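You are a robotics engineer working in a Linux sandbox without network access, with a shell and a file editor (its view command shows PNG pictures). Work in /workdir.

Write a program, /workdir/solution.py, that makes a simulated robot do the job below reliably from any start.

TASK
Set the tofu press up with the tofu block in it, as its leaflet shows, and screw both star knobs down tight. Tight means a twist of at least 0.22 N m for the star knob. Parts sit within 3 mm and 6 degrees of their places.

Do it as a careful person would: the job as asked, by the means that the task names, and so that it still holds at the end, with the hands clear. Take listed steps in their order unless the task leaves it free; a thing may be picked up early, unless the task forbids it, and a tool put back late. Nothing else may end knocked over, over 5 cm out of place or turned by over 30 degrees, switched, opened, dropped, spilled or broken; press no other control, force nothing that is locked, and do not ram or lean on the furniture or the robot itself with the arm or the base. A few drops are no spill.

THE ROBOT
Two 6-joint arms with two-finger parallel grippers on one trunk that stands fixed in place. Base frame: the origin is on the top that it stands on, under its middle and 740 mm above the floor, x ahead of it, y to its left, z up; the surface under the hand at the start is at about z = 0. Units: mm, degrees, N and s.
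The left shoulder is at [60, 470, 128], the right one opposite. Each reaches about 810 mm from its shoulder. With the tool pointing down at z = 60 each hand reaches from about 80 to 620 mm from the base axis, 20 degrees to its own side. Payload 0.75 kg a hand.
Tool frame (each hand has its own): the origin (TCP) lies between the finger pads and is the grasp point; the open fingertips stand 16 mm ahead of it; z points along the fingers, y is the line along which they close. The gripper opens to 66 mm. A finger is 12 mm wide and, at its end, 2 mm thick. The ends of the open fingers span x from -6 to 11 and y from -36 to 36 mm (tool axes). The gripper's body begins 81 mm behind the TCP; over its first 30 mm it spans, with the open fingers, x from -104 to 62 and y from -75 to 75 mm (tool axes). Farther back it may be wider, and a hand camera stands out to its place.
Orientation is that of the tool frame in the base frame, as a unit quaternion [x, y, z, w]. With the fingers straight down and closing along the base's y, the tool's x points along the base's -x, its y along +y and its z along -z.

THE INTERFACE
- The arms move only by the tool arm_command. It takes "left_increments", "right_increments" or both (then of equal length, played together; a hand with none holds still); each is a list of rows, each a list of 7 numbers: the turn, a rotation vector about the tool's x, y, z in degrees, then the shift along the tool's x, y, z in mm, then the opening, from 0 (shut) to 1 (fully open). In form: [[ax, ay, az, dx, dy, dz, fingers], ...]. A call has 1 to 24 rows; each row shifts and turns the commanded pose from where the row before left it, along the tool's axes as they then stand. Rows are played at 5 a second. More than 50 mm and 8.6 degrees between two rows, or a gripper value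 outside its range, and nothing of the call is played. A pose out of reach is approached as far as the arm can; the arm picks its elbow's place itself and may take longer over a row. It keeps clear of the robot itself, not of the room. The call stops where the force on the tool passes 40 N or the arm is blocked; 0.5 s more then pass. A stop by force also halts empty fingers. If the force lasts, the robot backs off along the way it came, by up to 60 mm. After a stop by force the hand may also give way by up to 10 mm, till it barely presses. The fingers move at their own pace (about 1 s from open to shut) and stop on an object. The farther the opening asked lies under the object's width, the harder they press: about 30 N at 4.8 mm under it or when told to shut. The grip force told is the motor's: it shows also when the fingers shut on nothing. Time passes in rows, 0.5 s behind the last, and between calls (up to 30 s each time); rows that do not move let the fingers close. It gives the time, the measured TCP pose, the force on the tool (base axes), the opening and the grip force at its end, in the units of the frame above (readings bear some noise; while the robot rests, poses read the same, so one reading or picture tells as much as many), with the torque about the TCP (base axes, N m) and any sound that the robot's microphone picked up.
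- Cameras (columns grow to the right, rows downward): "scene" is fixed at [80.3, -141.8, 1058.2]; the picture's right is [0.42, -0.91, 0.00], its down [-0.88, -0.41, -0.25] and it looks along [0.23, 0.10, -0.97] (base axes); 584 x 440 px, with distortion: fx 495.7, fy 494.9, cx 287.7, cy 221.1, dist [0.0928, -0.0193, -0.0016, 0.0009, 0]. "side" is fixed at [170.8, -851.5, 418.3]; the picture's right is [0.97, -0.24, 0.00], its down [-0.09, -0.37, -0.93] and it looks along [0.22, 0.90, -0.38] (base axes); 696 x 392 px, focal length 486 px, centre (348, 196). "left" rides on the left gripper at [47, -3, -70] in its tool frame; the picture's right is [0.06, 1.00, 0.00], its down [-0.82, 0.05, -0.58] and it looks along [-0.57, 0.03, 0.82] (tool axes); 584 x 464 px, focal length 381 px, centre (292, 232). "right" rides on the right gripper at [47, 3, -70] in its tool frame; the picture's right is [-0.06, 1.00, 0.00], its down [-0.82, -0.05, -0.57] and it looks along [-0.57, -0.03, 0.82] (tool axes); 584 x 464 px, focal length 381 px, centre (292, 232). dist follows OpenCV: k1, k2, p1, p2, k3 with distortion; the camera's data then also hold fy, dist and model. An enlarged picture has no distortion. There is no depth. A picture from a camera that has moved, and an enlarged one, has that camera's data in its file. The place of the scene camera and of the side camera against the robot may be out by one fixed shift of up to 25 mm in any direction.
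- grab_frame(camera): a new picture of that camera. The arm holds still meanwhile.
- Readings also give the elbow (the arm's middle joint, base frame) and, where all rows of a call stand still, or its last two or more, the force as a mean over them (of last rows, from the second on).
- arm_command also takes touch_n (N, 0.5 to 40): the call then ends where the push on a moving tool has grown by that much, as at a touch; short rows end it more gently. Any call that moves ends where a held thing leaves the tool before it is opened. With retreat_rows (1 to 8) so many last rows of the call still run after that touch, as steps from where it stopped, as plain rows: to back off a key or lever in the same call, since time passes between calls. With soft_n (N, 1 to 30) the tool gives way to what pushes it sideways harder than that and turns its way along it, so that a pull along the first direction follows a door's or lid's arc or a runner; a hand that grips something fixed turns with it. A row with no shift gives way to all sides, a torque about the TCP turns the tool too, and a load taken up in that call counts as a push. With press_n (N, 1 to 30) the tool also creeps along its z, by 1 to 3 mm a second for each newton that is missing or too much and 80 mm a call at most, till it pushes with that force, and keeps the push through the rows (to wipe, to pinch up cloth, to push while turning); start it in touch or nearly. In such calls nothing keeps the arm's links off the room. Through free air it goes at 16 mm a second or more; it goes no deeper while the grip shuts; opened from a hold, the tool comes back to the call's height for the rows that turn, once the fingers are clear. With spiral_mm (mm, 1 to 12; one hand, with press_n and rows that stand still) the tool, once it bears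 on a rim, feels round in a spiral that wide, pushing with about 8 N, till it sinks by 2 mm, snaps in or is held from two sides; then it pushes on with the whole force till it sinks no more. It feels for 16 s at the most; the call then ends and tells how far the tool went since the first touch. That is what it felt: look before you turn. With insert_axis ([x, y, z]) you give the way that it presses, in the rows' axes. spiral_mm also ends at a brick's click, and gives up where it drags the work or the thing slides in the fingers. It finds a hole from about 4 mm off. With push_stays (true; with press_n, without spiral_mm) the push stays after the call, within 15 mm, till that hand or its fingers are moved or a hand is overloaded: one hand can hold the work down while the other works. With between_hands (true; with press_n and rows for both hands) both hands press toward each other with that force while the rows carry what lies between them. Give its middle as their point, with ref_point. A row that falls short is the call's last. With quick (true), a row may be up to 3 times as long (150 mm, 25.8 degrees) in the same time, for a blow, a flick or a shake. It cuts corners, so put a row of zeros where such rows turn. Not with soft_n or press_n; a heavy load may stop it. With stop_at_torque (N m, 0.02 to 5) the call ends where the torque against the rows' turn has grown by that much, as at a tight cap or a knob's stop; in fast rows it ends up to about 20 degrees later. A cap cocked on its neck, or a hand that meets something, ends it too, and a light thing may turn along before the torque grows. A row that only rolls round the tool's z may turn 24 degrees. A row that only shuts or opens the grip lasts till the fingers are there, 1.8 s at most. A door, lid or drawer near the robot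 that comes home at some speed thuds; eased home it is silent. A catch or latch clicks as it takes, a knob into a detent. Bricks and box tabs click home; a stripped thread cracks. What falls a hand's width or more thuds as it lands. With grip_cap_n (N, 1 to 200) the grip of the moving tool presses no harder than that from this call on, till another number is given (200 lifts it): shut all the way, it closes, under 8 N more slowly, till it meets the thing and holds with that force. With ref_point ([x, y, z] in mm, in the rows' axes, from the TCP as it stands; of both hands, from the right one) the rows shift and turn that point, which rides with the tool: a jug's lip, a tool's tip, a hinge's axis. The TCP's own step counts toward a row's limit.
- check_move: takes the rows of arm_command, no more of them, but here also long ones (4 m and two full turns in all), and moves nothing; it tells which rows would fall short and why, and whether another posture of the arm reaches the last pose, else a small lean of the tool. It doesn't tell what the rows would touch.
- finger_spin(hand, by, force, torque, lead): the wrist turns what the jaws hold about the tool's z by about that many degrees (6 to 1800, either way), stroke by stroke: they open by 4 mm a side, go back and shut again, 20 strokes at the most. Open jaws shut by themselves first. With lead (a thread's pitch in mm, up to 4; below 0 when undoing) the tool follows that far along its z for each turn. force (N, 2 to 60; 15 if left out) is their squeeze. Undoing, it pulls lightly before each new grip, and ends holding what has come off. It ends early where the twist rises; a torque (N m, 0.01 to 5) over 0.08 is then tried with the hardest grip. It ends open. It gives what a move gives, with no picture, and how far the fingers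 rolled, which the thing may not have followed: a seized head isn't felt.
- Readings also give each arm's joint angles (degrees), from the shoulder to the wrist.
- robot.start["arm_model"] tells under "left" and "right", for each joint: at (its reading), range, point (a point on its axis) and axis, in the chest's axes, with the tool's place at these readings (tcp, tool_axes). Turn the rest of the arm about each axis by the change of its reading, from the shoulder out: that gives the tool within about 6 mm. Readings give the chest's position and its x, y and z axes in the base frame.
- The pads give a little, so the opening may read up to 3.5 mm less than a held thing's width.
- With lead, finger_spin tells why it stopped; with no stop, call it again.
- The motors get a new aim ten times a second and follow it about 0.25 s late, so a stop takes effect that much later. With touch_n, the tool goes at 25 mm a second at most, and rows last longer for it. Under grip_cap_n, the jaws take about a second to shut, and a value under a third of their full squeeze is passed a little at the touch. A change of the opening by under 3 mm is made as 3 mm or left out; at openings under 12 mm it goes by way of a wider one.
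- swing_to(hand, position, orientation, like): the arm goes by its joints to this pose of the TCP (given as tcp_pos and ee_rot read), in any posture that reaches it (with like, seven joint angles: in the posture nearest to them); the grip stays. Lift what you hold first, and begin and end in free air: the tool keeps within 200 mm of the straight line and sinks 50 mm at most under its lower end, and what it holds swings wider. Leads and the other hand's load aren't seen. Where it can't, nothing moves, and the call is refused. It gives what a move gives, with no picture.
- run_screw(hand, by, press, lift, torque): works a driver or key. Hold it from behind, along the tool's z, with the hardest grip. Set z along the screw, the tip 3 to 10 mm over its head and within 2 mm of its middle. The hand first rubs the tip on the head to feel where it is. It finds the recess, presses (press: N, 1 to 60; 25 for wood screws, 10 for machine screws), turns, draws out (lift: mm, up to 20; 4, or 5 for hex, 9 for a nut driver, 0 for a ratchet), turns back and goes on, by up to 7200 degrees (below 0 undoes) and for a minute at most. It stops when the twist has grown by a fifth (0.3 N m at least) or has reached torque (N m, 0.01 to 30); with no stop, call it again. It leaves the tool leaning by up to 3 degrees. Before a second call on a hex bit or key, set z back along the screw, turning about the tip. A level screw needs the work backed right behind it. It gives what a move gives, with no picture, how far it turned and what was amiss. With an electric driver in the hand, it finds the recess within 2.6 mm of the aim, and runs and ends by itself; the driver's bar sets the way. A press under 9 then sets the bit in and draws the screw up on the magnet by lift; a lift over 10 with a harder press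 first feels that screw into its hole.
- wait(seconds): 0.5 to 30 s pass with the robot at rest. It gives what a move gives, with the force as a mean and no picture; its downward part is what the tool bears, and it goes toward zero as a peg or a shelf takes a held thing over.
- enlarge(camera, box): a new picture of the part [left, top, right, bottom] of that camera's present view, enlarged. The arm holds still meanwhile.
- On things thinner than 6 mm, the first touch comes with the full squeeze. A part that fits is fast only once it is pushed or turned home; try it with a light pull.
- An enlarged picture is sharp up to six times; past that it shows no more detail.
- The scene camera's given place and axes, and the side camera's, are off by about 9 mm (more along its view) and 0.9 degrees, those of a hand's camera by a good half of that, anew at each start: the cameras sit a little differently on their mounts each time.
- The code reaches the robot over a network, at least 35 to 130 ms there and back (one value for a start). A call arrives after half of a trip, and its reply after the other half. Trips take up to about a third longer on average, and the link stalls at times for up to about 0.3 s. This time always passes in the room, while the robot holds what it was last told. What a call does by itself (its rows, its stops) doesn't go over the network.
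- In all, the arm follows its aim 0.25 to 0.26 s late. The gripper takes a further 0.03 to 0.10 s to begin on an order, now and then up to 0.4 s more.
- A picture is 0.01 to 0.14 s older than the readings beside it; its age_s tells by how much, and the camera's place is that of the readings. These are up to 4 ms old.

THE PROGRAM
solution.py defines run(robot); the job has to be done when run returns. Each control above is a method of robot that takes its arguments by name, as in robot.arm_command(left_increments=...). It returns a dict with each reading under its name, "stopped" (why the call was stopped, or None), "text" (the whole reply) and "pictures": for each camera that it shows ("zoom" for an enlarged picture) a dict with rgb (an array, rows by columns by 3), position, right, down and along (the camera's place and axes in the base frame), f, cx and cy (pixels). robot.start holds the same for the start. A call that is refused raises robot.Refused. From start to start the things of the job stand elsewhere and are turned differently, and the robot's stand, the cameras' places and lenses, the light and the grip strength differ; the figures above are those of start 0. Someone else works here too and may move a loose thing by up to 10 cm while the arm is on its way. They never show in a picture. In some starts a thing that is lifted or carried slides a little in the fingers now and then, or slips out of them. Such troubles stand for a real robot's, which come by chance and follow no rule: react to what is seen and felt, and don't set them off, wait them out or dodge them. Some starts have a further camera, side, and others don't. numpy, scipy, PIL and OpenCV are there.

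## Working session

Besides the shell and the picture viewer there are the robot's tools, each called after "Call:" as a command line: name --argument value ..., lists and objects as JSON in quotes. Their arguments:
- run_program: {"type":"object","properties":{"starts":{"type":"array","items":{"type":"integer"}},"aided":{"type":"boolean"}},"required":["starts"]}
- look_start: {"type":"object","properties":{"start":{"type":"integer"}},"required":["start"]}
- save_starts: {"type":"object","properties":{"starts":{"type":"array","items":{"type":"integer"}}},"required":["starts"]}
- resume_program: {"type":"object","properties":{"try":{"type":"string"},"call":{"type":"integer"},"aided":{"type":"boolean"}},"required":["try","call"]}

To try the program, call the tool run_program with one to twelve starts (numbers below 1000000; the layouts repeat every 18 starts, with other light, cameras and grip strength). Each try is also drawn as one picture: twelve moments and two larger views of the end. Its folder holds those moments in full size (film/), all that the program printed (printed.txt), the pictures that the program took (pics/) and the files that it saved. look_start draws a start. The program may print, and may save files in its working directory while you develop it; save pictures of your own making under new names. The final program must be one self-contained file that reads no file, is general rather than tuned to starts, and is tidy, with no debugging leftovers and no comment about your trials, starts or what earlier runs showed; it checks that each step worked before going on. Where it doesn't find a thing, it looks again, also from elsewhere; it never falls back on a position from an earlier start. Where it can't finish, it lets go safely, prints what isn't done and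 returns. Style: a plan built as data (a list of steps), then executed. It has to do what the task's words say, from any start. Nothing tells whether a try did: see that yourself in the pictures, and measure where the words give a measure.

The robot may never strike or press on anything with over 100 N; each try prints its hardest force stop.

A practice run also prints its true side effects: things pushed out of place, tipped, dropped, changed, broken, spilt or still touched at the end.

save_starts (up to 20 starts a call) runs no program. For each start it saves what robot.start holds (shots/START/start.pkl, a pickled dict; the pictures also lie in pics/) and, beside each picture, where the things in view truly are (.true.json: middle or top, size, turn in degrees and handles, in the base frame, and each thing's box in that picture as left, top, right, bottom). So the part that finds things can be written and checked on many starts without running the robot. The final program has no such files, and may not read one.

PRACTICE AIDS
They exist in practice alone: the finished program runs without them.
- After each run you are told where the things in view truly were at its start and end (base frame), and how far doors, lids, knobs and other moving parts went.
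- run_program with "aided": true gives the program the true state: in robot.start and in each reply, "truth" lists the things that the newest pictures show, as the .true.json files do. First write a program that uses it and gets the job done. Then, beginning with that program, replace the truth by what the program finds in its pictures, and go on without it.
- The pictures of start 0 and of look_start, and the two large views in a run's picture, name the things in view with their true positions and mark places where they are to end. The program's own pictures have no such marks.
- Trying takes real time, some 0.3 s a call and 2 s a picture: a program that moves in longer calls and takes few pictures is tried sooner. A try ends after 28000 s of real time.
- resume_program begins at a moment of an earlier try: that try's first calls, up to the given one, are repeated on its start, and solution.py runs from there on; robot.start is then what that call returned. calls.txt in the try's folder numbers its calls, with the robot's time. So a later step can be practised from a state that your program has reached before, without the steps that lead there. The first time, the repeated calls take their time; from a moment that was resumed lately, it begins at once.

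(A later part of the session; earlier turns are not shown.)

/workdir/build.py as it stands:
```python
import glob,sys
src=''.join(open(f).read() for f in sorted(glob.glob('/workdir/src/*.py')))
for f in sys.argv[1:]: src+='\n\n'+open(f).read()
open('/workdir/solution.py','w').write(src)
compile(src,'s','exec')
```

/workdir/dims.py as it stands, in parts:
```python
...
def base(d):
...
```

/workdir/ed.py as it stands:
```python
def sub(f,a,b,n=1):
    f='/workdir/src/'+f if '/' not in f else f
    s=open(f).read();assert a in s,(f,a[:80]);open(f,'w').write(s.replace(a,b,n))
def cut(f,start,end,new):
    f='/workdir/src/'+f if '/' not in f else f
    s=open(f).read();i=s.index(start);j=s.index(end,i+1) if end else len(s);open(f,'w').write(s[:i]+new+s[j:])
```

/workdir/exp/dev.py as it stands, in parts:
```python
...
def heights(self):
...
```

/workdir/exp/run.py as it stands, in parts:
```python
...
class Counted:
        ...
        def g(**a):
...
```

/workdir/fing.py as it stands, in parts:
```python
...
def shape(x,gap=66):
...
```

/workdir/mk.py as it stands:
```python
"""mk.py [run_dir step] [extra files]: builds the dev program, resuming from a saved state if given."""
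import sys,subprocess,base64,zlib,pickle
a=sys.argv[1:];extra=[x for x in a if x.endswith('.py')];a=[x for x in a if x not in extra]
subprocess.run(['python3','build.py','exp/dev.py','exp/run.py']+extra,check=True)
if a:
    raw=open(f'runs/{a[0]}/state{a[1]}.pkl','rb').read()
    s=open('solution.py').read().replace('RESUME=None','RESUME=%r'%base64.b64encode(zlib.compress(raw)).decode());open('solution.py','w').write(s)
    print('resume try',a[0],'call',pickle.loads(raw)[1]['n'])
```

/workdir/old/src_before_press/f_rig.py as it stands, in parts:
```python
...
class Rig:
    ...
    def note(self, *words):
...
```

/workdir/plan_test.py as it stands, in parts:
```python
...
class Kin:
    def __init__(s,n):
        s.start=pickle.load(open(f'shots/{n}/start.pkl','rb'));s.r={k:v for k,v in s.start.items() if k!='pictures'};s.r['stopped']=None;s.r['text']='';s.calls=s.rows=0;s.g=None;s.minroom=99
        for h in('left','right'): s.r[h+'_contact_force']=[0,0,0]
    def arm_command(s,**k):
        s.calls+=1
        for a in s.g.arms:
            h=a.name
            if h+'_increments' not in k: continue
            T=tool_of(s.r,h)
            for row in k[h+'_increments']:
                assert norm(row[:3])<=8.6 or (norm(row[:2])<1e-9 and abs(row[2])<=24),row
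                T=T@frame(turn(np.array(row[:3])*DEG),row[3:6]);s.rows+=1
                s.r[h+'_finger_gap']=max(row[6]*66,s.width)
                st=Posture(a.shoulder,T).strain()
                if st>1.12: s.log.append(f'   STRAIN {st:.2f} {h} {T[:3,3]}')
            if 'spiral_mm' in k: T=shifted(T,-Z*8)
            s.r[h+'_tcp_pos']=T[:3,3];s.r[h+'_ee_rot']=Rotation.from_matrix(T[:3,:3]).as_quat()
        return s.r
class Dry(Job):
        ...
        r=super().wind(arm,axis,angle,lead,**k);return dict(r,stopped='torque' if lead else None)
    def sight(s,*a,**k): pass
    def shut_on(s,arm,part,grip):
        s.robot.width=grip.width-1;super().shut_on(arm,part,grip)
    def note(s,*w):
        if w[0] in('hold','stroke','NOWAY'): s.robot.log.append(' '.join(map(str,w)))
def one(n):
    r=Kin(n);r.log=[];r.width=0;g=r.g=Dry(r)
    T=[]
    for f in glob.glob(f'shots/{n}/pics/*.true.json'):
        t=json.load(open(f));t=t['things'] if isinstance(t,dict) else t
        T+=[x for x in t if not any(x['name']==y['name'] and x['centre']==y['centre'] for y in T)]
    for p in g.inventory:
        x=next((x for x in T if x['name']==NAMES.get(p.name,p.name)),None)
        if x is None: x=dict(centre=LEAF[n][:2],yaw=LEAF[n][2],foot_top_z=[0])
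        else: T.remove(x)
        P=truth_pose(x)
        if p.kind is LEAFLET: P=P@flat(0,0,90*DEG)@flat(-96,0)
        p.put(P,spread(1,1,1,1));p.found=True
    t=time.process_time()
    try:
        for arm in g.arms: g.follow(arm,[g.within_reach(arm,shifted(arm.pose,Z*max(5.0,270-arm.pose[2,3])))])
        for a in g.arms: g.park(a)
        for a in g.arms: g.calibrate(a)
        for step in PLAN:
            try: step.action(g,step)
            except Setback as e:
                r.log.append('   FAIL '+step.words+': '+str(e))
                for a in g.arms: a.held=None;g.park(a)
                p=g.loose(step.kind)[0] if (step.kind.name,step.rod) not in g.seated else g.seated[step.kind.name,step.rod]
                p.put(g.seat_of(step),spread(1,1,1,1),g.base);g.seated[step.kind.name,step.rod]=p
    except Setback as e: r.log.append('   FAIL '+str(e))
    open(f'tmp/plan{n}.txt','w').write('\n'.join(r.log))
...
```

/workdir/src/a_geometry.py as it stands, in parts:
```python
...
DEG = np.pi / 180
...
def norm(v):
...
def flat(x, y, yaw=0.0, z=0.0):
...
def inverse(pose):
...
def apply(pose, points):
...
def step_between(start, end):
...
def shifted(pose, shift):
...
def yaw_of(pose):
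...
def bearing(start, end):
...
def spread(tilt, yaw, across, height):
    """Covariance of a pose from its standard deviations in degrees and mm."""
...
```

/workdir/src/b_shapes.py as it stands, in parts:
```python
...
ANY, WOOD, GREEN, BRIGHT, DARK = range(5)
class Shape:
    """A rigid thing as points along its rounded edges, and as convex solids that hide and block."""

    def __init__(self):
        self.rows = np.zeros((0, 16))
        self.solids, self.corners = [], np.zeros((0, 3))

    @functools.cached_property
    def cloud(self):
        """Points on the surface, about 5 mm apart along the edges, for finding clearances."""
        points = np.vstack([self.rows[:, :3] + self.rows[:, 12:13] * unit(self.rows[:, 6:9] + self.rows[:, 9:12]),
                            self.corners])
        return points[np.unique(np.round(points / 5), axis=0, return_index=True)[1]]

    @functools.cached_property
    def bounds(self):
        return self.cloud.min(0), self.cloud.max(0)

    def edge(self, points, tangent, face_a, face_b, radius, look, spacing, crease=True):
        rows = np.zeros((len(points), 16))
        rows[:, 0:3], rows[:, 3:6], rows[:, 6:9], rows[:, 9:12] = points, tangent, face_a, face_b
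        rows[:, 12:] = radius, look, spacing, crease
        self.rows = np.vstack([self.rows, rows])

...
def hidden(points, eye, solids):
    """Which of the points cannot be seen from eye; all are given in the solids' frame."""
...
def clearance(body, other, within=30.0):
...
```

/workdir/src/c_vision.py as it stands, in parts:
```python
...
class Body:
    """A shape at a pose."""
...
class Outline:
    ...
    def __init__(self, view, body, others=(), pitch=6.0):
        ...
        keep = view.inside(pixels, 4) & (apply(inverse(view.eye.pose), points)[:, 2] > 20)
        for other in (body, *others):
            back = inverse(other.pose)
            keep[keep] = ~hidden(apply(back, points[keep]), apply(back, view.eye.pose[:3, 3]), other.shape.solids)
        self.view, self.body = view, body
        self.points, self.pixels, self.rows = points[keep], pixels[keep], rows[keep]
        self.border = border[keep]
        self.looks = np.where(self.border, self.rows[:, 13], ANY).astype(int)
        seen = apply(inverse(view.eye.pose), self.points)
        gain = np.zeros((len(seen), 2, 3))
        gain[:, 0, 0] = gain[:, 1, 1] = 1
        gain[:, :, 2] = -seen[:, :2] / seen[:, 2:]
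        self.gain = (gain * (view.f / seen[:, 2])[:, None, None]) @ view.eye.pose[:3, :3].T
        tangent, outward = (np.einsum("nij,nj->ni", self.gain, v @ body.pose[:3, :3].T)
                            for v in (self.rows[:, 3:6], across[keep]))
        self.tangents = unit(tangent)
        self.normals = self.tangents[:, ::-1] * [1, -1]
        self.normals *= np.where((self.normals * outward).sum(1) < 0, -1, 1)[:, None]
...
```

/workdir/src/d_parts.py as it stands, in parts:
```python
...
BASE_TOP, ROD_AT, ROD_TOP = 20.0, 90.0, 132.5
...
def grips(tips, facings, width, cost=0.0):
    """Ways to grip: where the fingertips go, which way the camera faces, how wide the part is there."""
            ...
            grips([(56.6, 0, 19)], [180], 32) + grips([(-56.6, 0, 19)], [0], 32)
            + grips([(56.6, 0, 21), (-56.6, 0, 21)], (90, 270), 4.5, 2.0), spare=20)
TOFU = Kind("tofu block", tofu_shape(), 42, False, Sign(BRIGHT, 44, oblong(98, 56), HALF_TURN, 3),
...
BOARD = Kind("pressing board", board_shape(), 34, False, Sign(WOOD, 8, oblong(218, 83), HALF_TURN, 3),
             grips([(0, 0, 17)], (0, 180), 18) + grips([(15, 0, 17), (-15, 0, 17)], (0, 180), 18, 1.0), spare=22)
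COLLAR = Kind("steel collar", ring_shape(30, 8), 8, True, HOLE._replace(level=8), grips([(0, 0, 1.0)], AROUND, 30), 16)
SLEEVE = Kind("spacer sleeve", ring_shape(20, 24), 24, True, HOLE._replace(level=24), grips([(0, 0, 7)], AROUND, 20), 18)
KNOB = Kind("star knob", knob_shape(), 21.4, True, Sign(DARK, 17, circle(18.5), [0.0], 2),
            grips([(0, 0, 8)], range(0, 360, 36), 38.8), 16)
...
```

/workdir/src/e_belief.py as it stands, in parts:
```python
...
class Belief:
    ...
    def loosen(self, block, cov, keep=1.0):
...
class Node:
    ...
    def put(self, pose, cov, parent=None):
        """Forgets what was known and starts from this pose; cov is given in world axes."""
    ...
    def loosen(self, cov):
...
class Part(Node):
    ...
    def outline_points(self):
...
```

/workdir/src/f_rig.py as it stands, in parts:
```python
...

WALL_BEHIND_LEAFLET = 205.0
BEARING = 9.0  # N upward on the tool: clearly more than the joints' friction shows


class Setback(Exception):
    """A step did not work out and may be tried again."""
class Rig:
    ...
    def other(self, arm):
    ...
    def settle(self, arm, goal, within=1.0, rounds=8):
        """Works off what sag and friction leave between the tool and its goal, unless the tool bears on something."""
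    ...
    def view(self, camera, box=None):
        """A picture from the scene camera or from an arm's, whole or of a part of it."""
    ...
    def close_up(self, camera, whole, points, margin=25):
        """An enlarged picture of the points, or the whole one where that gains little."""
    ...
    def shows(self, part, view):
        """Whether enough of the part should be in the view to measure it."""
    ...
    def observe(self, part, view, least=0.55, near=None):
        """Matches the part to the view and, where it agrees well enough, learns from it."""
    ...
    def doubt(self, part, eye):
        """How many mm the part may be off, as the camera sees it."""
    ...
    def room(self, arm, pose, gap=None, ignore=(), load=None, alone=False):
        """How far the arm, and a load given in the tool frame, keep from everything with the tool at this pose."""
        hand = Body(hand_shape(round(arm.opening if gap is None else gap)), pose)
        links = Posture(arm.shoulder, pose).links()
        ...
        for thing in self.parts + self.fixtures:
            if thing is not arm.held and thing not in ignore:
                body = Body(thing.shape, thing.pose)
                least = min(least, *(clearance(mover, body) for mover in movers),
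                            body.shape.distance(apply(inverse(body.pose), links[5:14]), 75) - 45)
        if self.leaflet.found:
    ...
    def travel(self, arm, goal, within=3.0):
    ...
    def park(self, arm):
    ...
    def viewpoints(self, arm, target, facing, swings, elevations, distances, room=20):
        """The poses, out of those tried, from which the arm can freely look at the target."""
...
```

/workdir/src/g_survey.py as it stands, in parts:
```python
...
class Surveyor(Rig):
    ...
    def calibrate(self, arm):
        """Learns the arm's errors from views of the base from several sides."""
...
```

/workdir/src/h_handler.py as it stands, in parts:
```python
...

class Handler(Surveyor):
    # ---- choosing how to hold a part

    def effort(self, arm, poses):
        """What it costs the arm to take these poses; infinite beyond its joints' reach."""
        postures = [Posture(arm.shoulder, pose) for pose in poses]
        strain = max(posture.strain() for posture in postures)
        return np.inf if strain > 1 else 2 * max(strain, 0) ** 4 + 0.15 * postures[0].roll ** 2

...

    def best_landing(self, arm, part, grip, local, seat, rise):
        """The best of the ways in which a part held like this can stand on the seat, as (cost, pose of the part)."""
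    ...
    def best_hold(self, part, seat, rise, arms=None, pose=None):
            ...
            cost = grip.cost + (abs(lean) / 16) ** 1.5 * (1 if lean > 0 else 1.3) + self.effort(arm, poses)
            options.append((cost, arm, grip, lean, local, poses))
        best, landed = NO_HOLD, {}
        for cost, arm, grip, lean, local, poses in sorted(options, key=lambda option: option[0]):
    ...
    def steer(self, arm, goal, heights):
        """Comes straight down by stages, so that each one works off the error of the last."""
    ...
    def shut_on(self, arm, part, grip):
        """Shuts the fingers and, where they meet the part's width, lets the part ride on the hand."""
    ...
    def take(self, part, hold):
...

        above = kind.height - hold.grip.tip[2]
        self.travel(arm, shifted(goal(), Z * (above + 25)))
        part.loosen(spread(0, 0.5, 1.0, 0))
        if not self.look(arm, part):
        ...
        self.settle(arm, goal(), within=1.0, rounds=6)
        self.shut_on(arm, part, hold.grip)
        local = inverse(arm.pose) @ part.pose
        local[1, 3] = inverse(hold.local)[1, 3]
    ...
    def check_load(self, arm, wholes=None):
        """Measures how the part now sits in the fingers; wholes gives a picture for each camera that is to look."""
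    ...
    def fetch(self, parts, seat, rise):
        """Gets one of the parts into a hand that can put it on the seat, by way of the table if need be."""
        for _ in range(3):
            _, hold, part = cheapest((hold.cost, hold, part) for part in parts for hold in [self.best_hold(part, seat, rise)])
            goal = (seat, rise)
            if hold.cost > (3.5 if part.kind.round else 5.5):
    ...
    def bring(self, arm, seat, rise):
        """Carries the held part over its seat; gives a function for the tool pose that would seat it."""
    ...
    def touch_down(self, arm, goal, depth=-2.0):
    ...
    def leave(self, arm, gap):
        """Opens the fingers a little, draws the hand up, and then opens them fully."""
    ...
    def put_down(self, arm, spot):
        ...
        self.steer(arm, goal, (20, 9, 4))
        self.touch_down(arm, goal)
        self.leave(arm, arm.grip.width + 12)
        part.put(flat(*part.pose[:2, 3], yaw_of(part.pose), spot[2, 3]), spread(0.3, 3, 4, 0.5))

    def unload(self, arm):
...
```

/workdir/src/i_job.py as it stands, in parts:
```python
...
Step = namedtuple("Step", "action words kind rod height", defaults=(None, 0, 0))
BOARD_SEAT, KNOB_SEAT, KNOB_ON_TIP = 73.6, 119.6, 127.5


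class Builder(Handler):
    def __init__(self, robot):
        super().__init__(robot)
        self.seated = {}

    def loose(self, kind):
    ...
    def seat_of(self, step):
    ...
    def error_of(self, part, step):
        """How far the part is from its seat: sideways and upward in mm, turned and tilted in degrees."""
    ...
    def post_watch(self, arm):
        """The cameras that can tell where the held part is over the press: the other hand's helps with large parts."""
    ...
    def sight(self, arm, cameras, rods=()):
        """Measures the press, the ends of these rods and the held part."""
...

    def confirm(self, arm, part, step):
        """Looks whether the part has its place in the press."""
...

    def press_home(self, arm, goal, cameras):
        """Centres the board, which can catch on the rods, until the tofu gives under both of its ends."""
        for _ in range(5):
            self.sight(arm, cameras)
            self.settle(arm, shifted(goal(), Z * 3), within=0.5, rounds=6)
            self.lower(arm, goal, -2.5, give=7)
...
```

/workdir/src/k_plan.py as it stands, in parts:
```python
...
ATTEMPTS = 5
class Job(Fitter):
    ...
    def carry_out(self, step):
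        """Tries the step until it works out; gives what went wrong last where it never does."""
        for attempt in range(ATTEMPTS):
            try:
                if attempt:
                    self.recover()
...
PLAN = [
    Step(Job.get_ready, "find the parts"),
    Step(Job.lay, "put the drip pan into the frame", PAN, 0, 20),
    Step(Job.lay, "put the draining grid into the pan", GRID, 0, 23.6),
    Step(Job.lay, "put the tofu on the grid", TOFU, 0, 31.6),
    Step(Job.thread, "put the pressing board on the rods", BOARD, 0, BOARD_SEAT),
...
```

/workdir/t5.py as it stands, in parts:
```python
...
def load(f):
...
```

View /workdir/tmp/m.png

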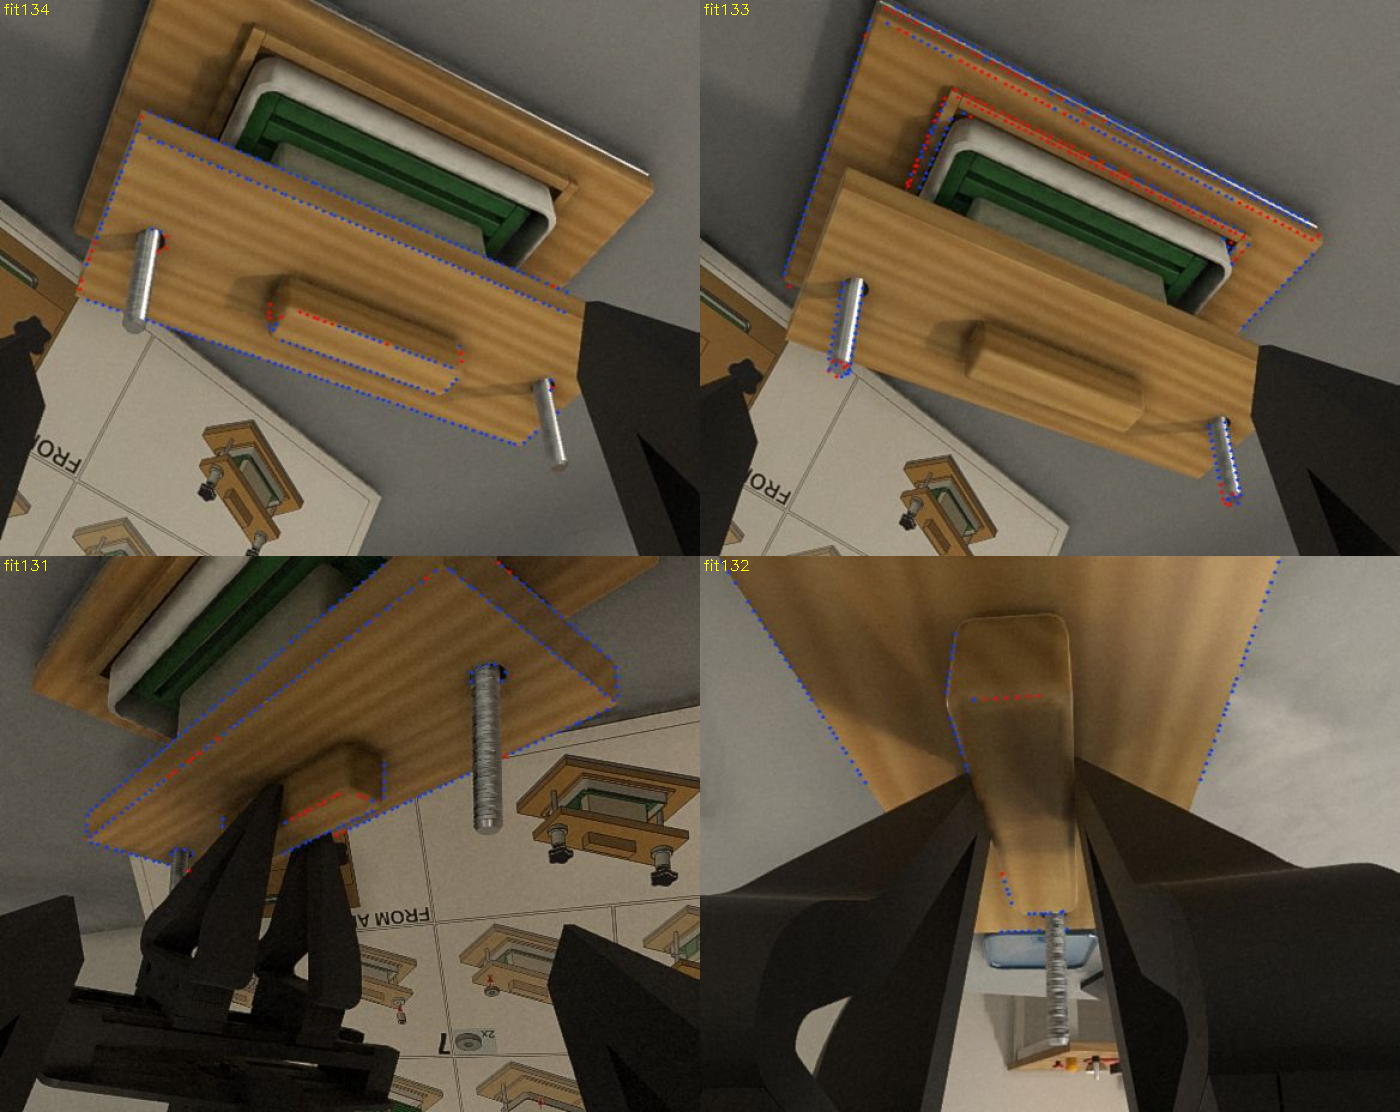

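```bash
cd /workdir && ls runs/048_start43/pics | sed -n 9,20p; grep -n "grid\|==\|fit.* base\|down\|CONFIRM" runs/048_start43/fits.txt | sed 's/  */ /g' | awk -F: '$1>118 && $1<175' | cut -c1-150; python3 - <<'E'
import json
t=json.load(open('runs/048_start43/end.json'));t=t['things'] if isinstance(t,dict) else t
for x in t: print(x['name'],x['centre'],x['yaw'])
E
```

```text
005_left.json
005_left.png
007_right.json
007_right.png
008_scene.json
008_scene.png
009_zoom.json
009_zoom.png
010_zoom.json
010_zoom.png
011_zoom.json
011_zoom.png
119:fit066 right base ok sh 0.87 n 332 sur 1.9 rot [ 0.1 -0.05 -0.24] pos [ 1.36 -0.69 0.93] TRUE-est [-4. 3. -1.] tilt 0
120:fit067 left base ok sh 0.94 n 233 sur 1.9 rot [0.1 0.08 0.08] pos [-0.83 -0.09 0.55] TRUE-est [-2. 3. -1.] tilt 0
121:fit068 right draining grid ok sh 0.79 n 331 sur 1.1 rot [ 0.12 -0.25 -0.08] pos [-0.52 0.89 -0.23] TRUE-est [-2. 2. 1.] tilt 0
122:fit069 left draining grid ok sh 0.80 n 150 sur 0.6 rot [-0.03 -0.02 0.06] pos [ 0.18 -0.37 0.08] TRUE-est [-3. 3. 0.] tilt 0
124:fit070 right base ok sh 0.89 n 334 sur 3.3 rot [ 0.04 0.01 -0.07] pos [0.33 0.17 0.29] TRUE-est [-3. 3. -0.] tilt 0
125:fit071 left base ok sh 0.94 n 213 sur 1.6 rot [-0.03 -0.1 -0.04] pos [0.23 0.08 0.2 ] TRUE-est [-3. 3. -0.] tilt 0
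126:fit072 right draining grid ok sh 0.79 n 332 sur 0.6 rot [0.13 0.12 0. ] pos [-0.07 0.97 -0.55] TRUE-est [-2. 2. 0.] tilt 0
127:fit073 left draining grid ok sh 0.82 n 149 sur 1.4 rot [-0.08 -0. 0.09] pos [ 0.05 -0.69 0.41] TRUE-est [-2. 3. -0.] tilt 0
129:# down [-0.14 -0.82 1.39] [-0.2 -0.7 0.5] 0.6
130:# down [ 0.18 -1.32 0.8 ] [ 0.2 -0.3 6. ] 2.0
131:# down [ 0.18 -1.52 0.7 ] [ 0.6 -0.5 13.8] 3.9
132:fit074 left base ok sh 0.74 n 459 sur 2.0 rot [ 0. 0.03 -0.02] pos [ 1.01 -0.52 -1.5 ] TRUE-est [-3. 3. 1.] tilt 0
133:fit075 left draining grid ok sh 0.94 n 303 sur 0.2 rot [ 0.11 -0.18 0.09] pos [ 0.49 0.62 -0.04] TRUE-est [-3. 3. 1.] tilt 0
134:# CONFIRM draining grid True [ 1.19 -0.07 0.15 0.21]
135:# == 3 put the tofu on the grid call 187 cpu 20
143:fit080 right base ok sh 0.92 n 395 sur 2.4 rot [ 0.31 -0.08 -0.26] pos [1.49 0.25 0.94] TRUE-est [-4. 3. -1.] tilt 0
144:fit081 left base ok sh 1.00 n 93 sur 0.5 rot [-0. 0.03 -0.11] pos [-0.32 -0.07 0.44] TRUE-est [-2. 3. -0.] tilt 0
148:fit084 right base ok sh 0.89 n 401 sur 3.5 rot [ 0.11 0.08 -0.19] pos [0.03 0.59 0.14] TRUE-est [-3. 3. -0.] tilt 0
149:fit085 left base ok sh 0.98 n 123 sur 3.0 rot [-0.06 0.03 -0.01] pos [ 0. -0.06 0.95] TRUE-est [-2. 3. -1.] tilt 0
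153:# down [0.59 0.51 1.17] [ 0.6 -0.2 -0.7] 0.0
154:# down [ 0.4 0.01 -0.33] [-0.7 0.1 2.5] 0.5
155:# down [ 0.71 -0.58 -0.43] [-1.2 0.4 3.7] 2.4
156:# down [ 0.32 -0.77 -3.24] [-0.5 0.1 4.3] 1.6
157:fit088 left base ok sh 0.79 n 462 sur 0.6 rot [-0.06 0.07 0.13] pos [-0.38 -0.2 -0.42] TRUE-est [-2. 4. 0.] tilt 0
159:# CONFIRM tofu block True [ 1.86 -0.31 0.41 1.15]
160:# == 4 put the pressing board on the rods call 250 cpu 23
167:fit093 left base ok sh 0.90 n 216 sur 1.0 rot [ 0.08 0.01 -0. ] pos [-0.2 1.66 -0.11] TRUE-est [-2. 2. -0.] tilt 0
168:fit094 left base ok sh 0.83 n 228 sur 0.8 rot [-0.04 -0.1 -0. ] pos [0.22 0.23 0.16] TRUE-est [-3. 3. -0.] tilt 0
172:fit097 left base ok sh 0.88 n 217 sur 0.5 rot [-0. 0. 0.08] pos [-0.11 -0.17 -0.2 ] TRUE-est [-2. 3. 0.] tilt 0
173:fit098 left base ok sh 0.82 n 227 sur 0.3 rot [ 0.03 -0.03 0.03] pos [0.09 0.05 0.01] TRUE-est [-2. 3. -0.] tilt 0
press base [174.0, 41.0, 66.0] -94.0
drip pan [173.0, 41.0, 31.0] -95.0
draining grid [174.0, 38.0, 43.0] -95.0
tofu block [174.0, 39.0, 53.0] 85.0
pressing board [173.0, 41.0, 91.0] -94.0
steel collar [167.0, -49.0, 92.0] -22.0
spacer sleeve [167.0, -49.0, 108.0] 157.0
steel collar [181.0, 130.0, 92.0] 105.0
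spacer sleeve [181.0, 130.0, 108.0] 105.0
star knob [167.0, -49.0, 130.0] 40.0
star knob [181.0, 131.0, 130.0] -61.0
tofu dish [296.0, 503.0, 5.0] -100.0
juice glass [297.0, -740.0, 43.0] -90.0
```

```bash
cd /workdir && grep -H "LOST" runs/*/fits.txt | sed 's/  */ /g' | cut -c1-200; grep -l "left the tool\|slipped" runs/*/printed.txt | wc -l; head -c 1500 runs/048_start42/calls.txt; grep -n -i "slip\|left the" runs/048_start42/calls.txt | head
```

```text
runs/029_start37/fits.txt:# LOST draining grid [170.96 -55.53 168.66] 0.0 stopped in row 8 (right hand): the held thing left the tool; the commanded pose is now the measured one None
runs/048_start42/fits.txt:# LOST drip pan [345.63 241.68 54.18] 0.0 stopped in row 6 (left hand): the held thing left the tool; the commanded pose is now the measured one None
5
1 1.1 s arm_command
2 1.9 s arm_command
3 3.7 s arm_command
4 3.8 s grab_frame
5 6.3 s arm_command
6 6.4 s grab_frame
7 6.8 s grab_frame
8 7.1 s enlarge
9 7.7 s enlarge
10 8.2 s enlarge
11 9.5 s enlarge
12 10.4 s enlarge
13 11.1 s enlarge
14 11.4 s enlarge
15 11.6 s enlarge
16 11.7 s enlarge
17 11.8 s enlarge
18 12.0 s enlarge
19 12.1 s enlarge
20 12.3 s enlarge
21 12.4 s enlarge
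22 12.5 s enlarge
23 12.8 s enlarge
24 13.0 s enlarge
25 13.4 s enlarge
26 13.7 s enlarge
27 14.0 s enlarge
28 14.2 s enlarge
29 14.6 s enlarge
30 14.8 s enlarge
31 19.5 s arm_command
32 19.6 s grab_frame
33 21.7 s arm_command
34 21.9 s grab_frame
35 22.0 s enlarge
36 24.4 s arm_command
37 24.5 s grab_frame
38 24.6 s enlarge
39 29.0 s arm_command
40 29.1 s grab_frame
41 29.3 s enlarge
42 34.3 s arm_command
43 38.3 s arm_command
44 38.5 s grab_frame
45 39.0 s enlarge
46 42.5 s arm_command
47 42.6 s grab_frame
48 42.8 s enlarge
49 48.4 s arm_command
50 49.4 s arm_command
51 49.5 s grab_frame
52 53.1 s arm_command
53 53.3 s grab_frame
54 53.4 s enlarge
55 55.8 s arm_command
56 55.9 s grab_frame
57 56.0 s enlarge
58 61.0 s arm_command
59 64.2 s arm_command
60 64.3 s grab_frame
61 64.5 s enlarge
62 66.5 s arm_command
63 67.4 s arm_command
64 67.5 s grab_frame
65 69.4 s arm_command
66 70.4 s arm_command
67 71.5 s arm_command
68 72.3 s arm_command
69 73.1 s arm_command
70 74.0 s arm_command
71 75.6 s arm_command
72 77.7 s arm_command
73 79.6 s arm_command
74 81.6 s arm_command
75 84.9 s arm_command
76 86.1 
```

```bash
cd /workdir && cp -r src old/src_048 && cat > tmp/e1.py <<'E'
import sys;sys.path.insert(0,'/workdir')
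from ed import *
# wood on wood
sub('b_shapes.py','''    def edge(self, points, tangent,''','''    @functools.cached_property
    def looks(self):
        return sorted(set(self.rows[:, 13]) - {ANY})

    def edge(self, points, tangent,''')
sub('c_vision.py','''        seen = apply(inverse(view.eye.pose), self.points)
        gain =''','''        for other in others:
            alike, back = np.flatnonzero(np.isin(self.looks, other.shape.looks)), inverse(other.pose)
            if len(alike):
                beyond = 2 * apply(body.pose, (local - 2 * across)[keep][alike]) - view.eye.pose[:3, 3]
                self.looks[alike[hidden(apply(back, beyond), apply(back, view.eye.pose[:3, 3]), other.shape.solids)]] = ANY
        seen = apply(inverse(view.eye.pose), self.points)
        gain =''')
# graded costs
cut('h_handler.py','''        return np.inf if strain > 1 else''','''    def best_landing''','''        if strain > 1.05:
            return np.inf
        return 2 * max(strain, 0) ** 4 + 100 * max(strain - 0.98, 0) + 0.15 * postures[0].roll ** 2

    def crowding(self, arm, poses, gap, part):
        room = min(self.room(arm, pose, gap, [part], alone=True) for pose in poses)
        return np.inf if room < -1 else 3 * max(0.0, 1 - room / 16) ** 2 + 1.5 * max(0.0, 3.5 - room)

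''')
sub('h_handler.py','''class Handler(Surveyor):
''','''class Handler(Surveyor):
    def __init__(self, robot):
        super().__init__(robot)
        self.misses = []

''')
sub('h_handler.py','''            options.append((cost, arm, grip, lean, local, poses))
''','''            cost += 2 * sum(miss is part and norm(step_between(tool, poses[0])[:3]) < 35 * DEG for miss, tool in self.misses)
            options.append((cost, arm, grip, lean, local, poses))
''')
sub('h_handler.py','''        above = kind.height - hold.grip.tip[2]
''','''        above = kind.height - hold.grip.tip[2]
        self.misses.append((part, goal()))
''')
sub('h_handler.py','''        self.shut_on(arm, part, hold.grip)
''','''        if norm(arm.pose[:3, 3] - goal()[:3, 3]) > 4.5:
            raise Setback("the " + arm.name + " hand does not get down to the " + part.name)
        self.shut_on(arm, part, hold.grip)
        self.misses.pop()
''')
# room to the robot's own body
sub('f_rig.py','''                body = Body(thing.shape, thing.pose)
                least = min(least, *(clearance(mover, body) for mover in movers),
''','''                body, berth = Body(thing.shape, thing.pose), OWN_BERTH * (thing in self.fixtures)
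                least = min(least, *(clearance(mover, body, 30 + berth) - berth for mover in movers),
''')
sub('f_rig.py','''WALL_BEHIND_LEAFLET = 205.0
''','''WALL_BEHIND_LEAFLET = 205.0
OWN_BERTH = 14.0  # mm; the robot keeps about this far from its own body
''')
sub('d_parts.py','''            + grips([(56.6, 0, 21), (-56.6, 0, 21)], (90, 270), 4.5, 2.0), spare=20)''',
'''            + grips([(56.6, 0, 19)], [0], 32, 2.0) + grips([(-56.6, 0, 19)], [180], 32, 2.0)
            + grips([(56.6, 0, 21), (-56.6, 0, 21)], (90, 270), 4.5, 2.0)
            + grips([(56.6, 0, 27), (-56.6, 0, 27)], (90, 270), 4.5, 2.6), spare=20)''')
# laying down without pressing
cut('i_job.py','''    def confirm(self, arm, part, step):''','''    def press_home''','''    def sits_right(self, part, step):
        """The limit widens with each attempt, toward what the job allows."""
        aside, above, turned, tilted = self.error_of(part, step)
        limit = 2.3 if part.kind in THREADED else 1.6 + 0.25 * self.attempt
        return aside < limit and abs(above) < 2.6 and turned < 4 and tilted < 4

    def measure_seated(self, camera, part):
        whole = self.view(camera)
        if self.shows(self.base, whole):
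            self.observe(self.base, whole, least=0.45)
        return self.observe(part, self.close_up(camera, whole, part.outline_points(), 30), near=spread(3, 3, 5, 4))

    def confirm(self, arm, part, step, cameras):
        """Looks whether the part has its place in the press, and from more sides while that is in doubt."""
        seat = self.seat_of(step)
        local = inverse(seat) @ part.pose
        if part.kind in THREADED:
            part.put(seat @ flat(0, 0, yaw_of(local)), spread(1.0, 1.5, 0.7, 1.5), self.base)
        else:
            part.put(seat @ flat(*local[:2, 3], yaw_of(local)), spread(0.6, 1.5, 2, 0.6), self.base)
        self.base.loosen(spread(0, 0.3, 0.7, 0))
        seen, enough = self.measure_seated(cameras[0], part), 1 if part.kind.round else 2
        target, distance = seat[:3, 3] + Z * part.kind.height / 2, 210 if part.kind.round else 330
        for swings in ((0, 30, -30), (70, 100, 50), (-70, -100, -50)):
            if seen >= enough and self.sits_right(part, step):
                break
            self.park(self.other(arm))
            poses = self.viewpoints(arm, target, bearing(arm.shoulder, target), swings, (62, 48, 75), (distance, distance + 60))
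            for pose in itertools.islice(poses, 1):
                self.travel(arm, pose, within=12)
                seen += self.measure_seated(arm, part)
        self.note("CONFIRM", part.name, seen, np.array(self.error_of(part, step)), (inverse(seat) @ part.pose)[:2, 3])
        if not seen or not self.sits_right(part, step):
            raise Setback("the " + part.name + " does not sit right")
        self.seated[step.kind.name, step.rod] = part

    def lay(self, step):
        """Lets the pan, the grid or the tofu go just over its seat, so that it drags nothing along."""
        below = max([BASE_TOP + 5] + [part.local[2, 3] + part.kind.height for part in self.seated.values()])
        rise = below - step.height + 16
        arm = self.fetch(self.loose(step.kind), self.seat_of(step), rise)
        part, goal = arm.held, self.bring(arm, lambda: self.seat_of(step), rise)
        cameras = self.post_watch(arm)
        self.sight(arm, cameras)
        self.settle(arm, shifted(goal(), Z * (rise - 9)), within=1.0, rounds=6)
        self.sight(arm, cameras)
        self.steer(arm, goal, [height for height in (28, 20, 12, 7) if height < rise - 12])
        self.sight(arm, cameras)
        self.settle(arm, shifted(goal(), Z * 1.8), within=0.5, rounds=12)
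        self.note("  NOTE release", step_between(goal(), arm.pose) / [DEG, DEG, DEG, 1, 1, 1], arm.force)
        self.leave(arm, arm.grip.width + 10)
        self.confirm(arm, part, step, cameras)

''')
sub('i_job.py','''        self.leave(arm, arm.grip.width + 12)
        self.confirm(arm, part, step)''','''        self.leave(arm, arm.grip.width + 12)
        self.confirm(arm, part, step, cameras)''')
sub('i_job.py','''        self.seated = {}
''','''        self.seated, self.attempt = {}, 0
''')
sub('i_job.py','''BOARD_SEAT, KNOB_SEAT, KNOB_ON_TIP = 73.6, 119.6, 127.5
''','''BOARD_SEAT, KNOB_SEAT, KNOB_ON_TIP = 73.6, 119.6, 127.5
THREADED = (BOARD, COLLAR, SLEEVE, KNOB)
''')
sub('i_job.py','''        for _ in range(5):
            self.sight(arm, cameras)
            self.settle(arm, shifted(goal(), Z * 3), within=0.5, rounds=6)''','''        for _ in range(3):
            self.sight(arm, cameras)
            self.settle(arm, shifted(goal(), Z * 3), within=0.5, rounds=12)''')
sub('i_job.py','''        else:
            self.touch_down(arm, goal)

    def thread''','''        else:
            self.settle(arm, shifted(goal(), Z * 1.8), within=0.5, rounds=12)

    def thread''')
sub('k_plan.py','''        for attempt in range(ATTEMPTS):
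            try:
                if attempt:''','''        for self.attempt in range(ATTEMPTS):
            try:
                if self.attempt:''')
E
python3 tmp/e1.py; grep -n "THREADED\|Kind = " src/*.py
```

```text
src/d_parts.py:105:Kind = namedtuple("Kind", "name shape height round sign grips spare foot", defaults=((), 0, 0))
src/i_job.py:7:THREADED = (BOARD, COLLAR, SLEEVE, KNOB)
src/i_job.py:77:        limit = 2.3 if part.kind in THREADED else 1.6 + 0.25 * self.attempt
src/i_job.py:90:        if part.kind in THREADED:
```

```bash
cd /workdir && python3 - <<'E'
from ed import *
sub('k_plan.py','''        for self.attempt in range(ATTEMPTS):
            try:
                if self.attempt:''','''        for attempt in range(ATTEMPTS):
            self.attempt = attempt
            try:
                if attempt:''')
s=open('plan_test.py').read()
s=s.replace("for step in PLAN:","for step in PLAN[1:10]+PLAN[11:12]:")
s=s.replace("    def sight(s,*a,**k): pass\n","    def sight(s,*a,**k): pass\n    def shows(s,*a): return False\n    def press_home(s,*a): pass\n    def check_load(s,*a): pass\n    def sits_right(s,*a): return True\n")
s=s.replace("        for a in g.arms: g.calibrate(a)\n","")
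s=s.replace("r.log=[];r.width=0;","r.log=[];r.width=0;r.Refused=KeyError;").replace("    def note(s,*w):","    def heights(s): return ''\n    def note(s,*w):")
s=s.replace("    def arm_command(s,**k):\n        s.calls+=1\n","    def arm_command(s,**k):\n        s.calls+=1\n        if not any(a.held for a in s.g.arms) and any(r[6]>0 for v in k.values() if isinstance(v,list) and isinstance(v[0],list) for r in v): s.width=0\n")
s=s.replace("        for h in('left','right'): s.r[h+'_contact_force']=[0,0,0]","        for h in('left','right'): s.r[h+'_contact_force']=[0,0,0];s.r[h+'_grip_force']=6")
open('plan_test.py','w').write(s)
E
export OMP_NUM_THREADS=1; time python3 plan_test.py 2>&1 | cut -c1-220
```

```text
 0 t=23 calls 334 pan:l2/0 grid:l5/-12 bloc:l2/6 boar:r4/24 coll:r1/6 coll:r0/0> coll:l1/0 slee:r1/6 slee:r3/30> slee:l1/0 knob:r0/6 knob:r0/0> knob:l0/0
 1 t=17 calls 298 pan:r3/6 grid:l0/0> grid:r4/-12 bloc:l4/12 boar:r2/12 coll:l1/12 coll:r1/0 slee:l1/6 slee:r1/0 knob:r3/24 knob:r0/0
 2 t=25 calls 316 pan:l2/0 grid:l7/0 bloc:l3/12 boar:r4/18 coll:r1/6 coll:l1/0 slee:r2/6 slee:r0/0> slee:l1/0 knob:r1/6 knob:r1/0> knob:l0/0
 3 t=32 calls 316 pan:l2/0 grid:l3/-12 bloc:l1/0 boar:r1/6 coll:l2/12 coll:l3/18> coll:r1/0 slee:r1/6> slee:l1/0 slee:r1/0 knob:r3/24 knob:r0/0
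 4 t=24 calls 317 pan:l2/0 grid:l5/-12 bloc:l2/6 boar:r4/24 coll:l1/0 coll:r1/6 slee:r0/0> slee:l1/0 slee:r3/-12> slee:r2/6 knob:l1/12 knob:r1/6
 5 t=7 calls 276 pan:l2/6 grid:r4/-12 bloc:l4/12 boar:r2/18 coll:l1/6 coll:r1/0 slee:l3/24 slee:r1/6 knob:r3/24 knob:r0/6
 6 t=7 calls 274 pan:l2/0 grid:l4/-12 bloc:l2/6 boar:r1/0 coll:r1/6 coll:r1/0 slee:r1/6 slee:r1/0 knob:r0/0 knob:r1/-6
 7 t=23 calls 323 pan:l2/0 grid:l4/0 bloc:l1/0 boar:r1/6 coll:r1/0 coll:r2/18> coll:l1/0 slee:r1/0 slee:l1/0 knob:r0/0 knob:r1/-6> knob:l0/0
 8 t=14 calls 294 pan:l2/0 grid:l3/-12 bloc:l1/0 boar:r3/24 coll:r1/6 coll:l1/0 slee:r1/6 slee:r0/0> slee:l1/0 knob:r0/6 knob:l2/18
 9 t=10 calls 294 pan:l2/0 grid:l3/-12 bloc:l1/0 boar:r5/24 coll:l1/0 coll:r2/12 slee:l1/0 slee:r2/12 knob:r0/0> knob:l0/0 knob:r1/6
10 t=7 calls 276 pan:l2/0 grid:l4/0 bloc:l0/0 boar:r0/0 coll:r3/18 coll:r1/0 slee:l3/6 slee:r1/0 knob:l2/18 knob:r1/-12
11 t=8 calls 279 pan:l2/0 grid:l3/-12 bloc:l0/0 boar:r3/18 coll:l2/-6 coll:r1/0 slee:l1/0 slee:r1/0 knob:l0/6 knob:r0/0
12 t=12 calls 270 pan:l2/0 grid:l5/0 bloc:l4/-12 boar:r2/6 coll:r1/0 coll:r3/18 slee:r1/0 slee:r4/24 knob:r0/0 knob:r2/18
13 t=7 calls 274 pan:l3/0 grid:l3/0 bloc:l1/0 boar:r2/12 coll:r3/18 coll:r1/6 slee:r3/18 slee:r2/6 knob:r2/18 knob:r0/6
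14 t=19 calls 320 pan:l2/0 grid:l3/-12 bloc:l0/0 boar:r2/18 coll:r1/0 coll:r3/-12> coll:l1/0 slee:r3/18 slee:l3/18 knob:r0/0 knob:r0/0> knob:l0/0
15 t=17 calls 315 pan:l2/0 grid:l4/0 bloc:l1/0 boar:r4/24 coll:r1/6 coll:r0/0> coll:l1/0 slee:r2/6 slee:l1/0 knob:r1/6 knob:r0/0> knob:l0/0
16 t=11 calls 304 pan:l3/0 grid:l4/0 bloc:l1/-6 boar:r2/18> boar:l0/0 coll:l3/18 coll:r2/12 slee:l2/6 slee:r3/12 knob:l2/18 knob:r2/12
17 t=21 calls 323 pan:l2/0 grid:l3/0 bloc:l1/0 boar:r2/12 coll:l1/6 coll:r1/0> coll:l1/6 slee:r1/0 slee:l1/0 knob:r0/0 knob:r0/0> knob:l1/6
real	2m29.405s
user	4m46.042s
sys	0m0.134s
```

```bash
cd /workdir && python3 mk.py
```

```text
(no output)
```

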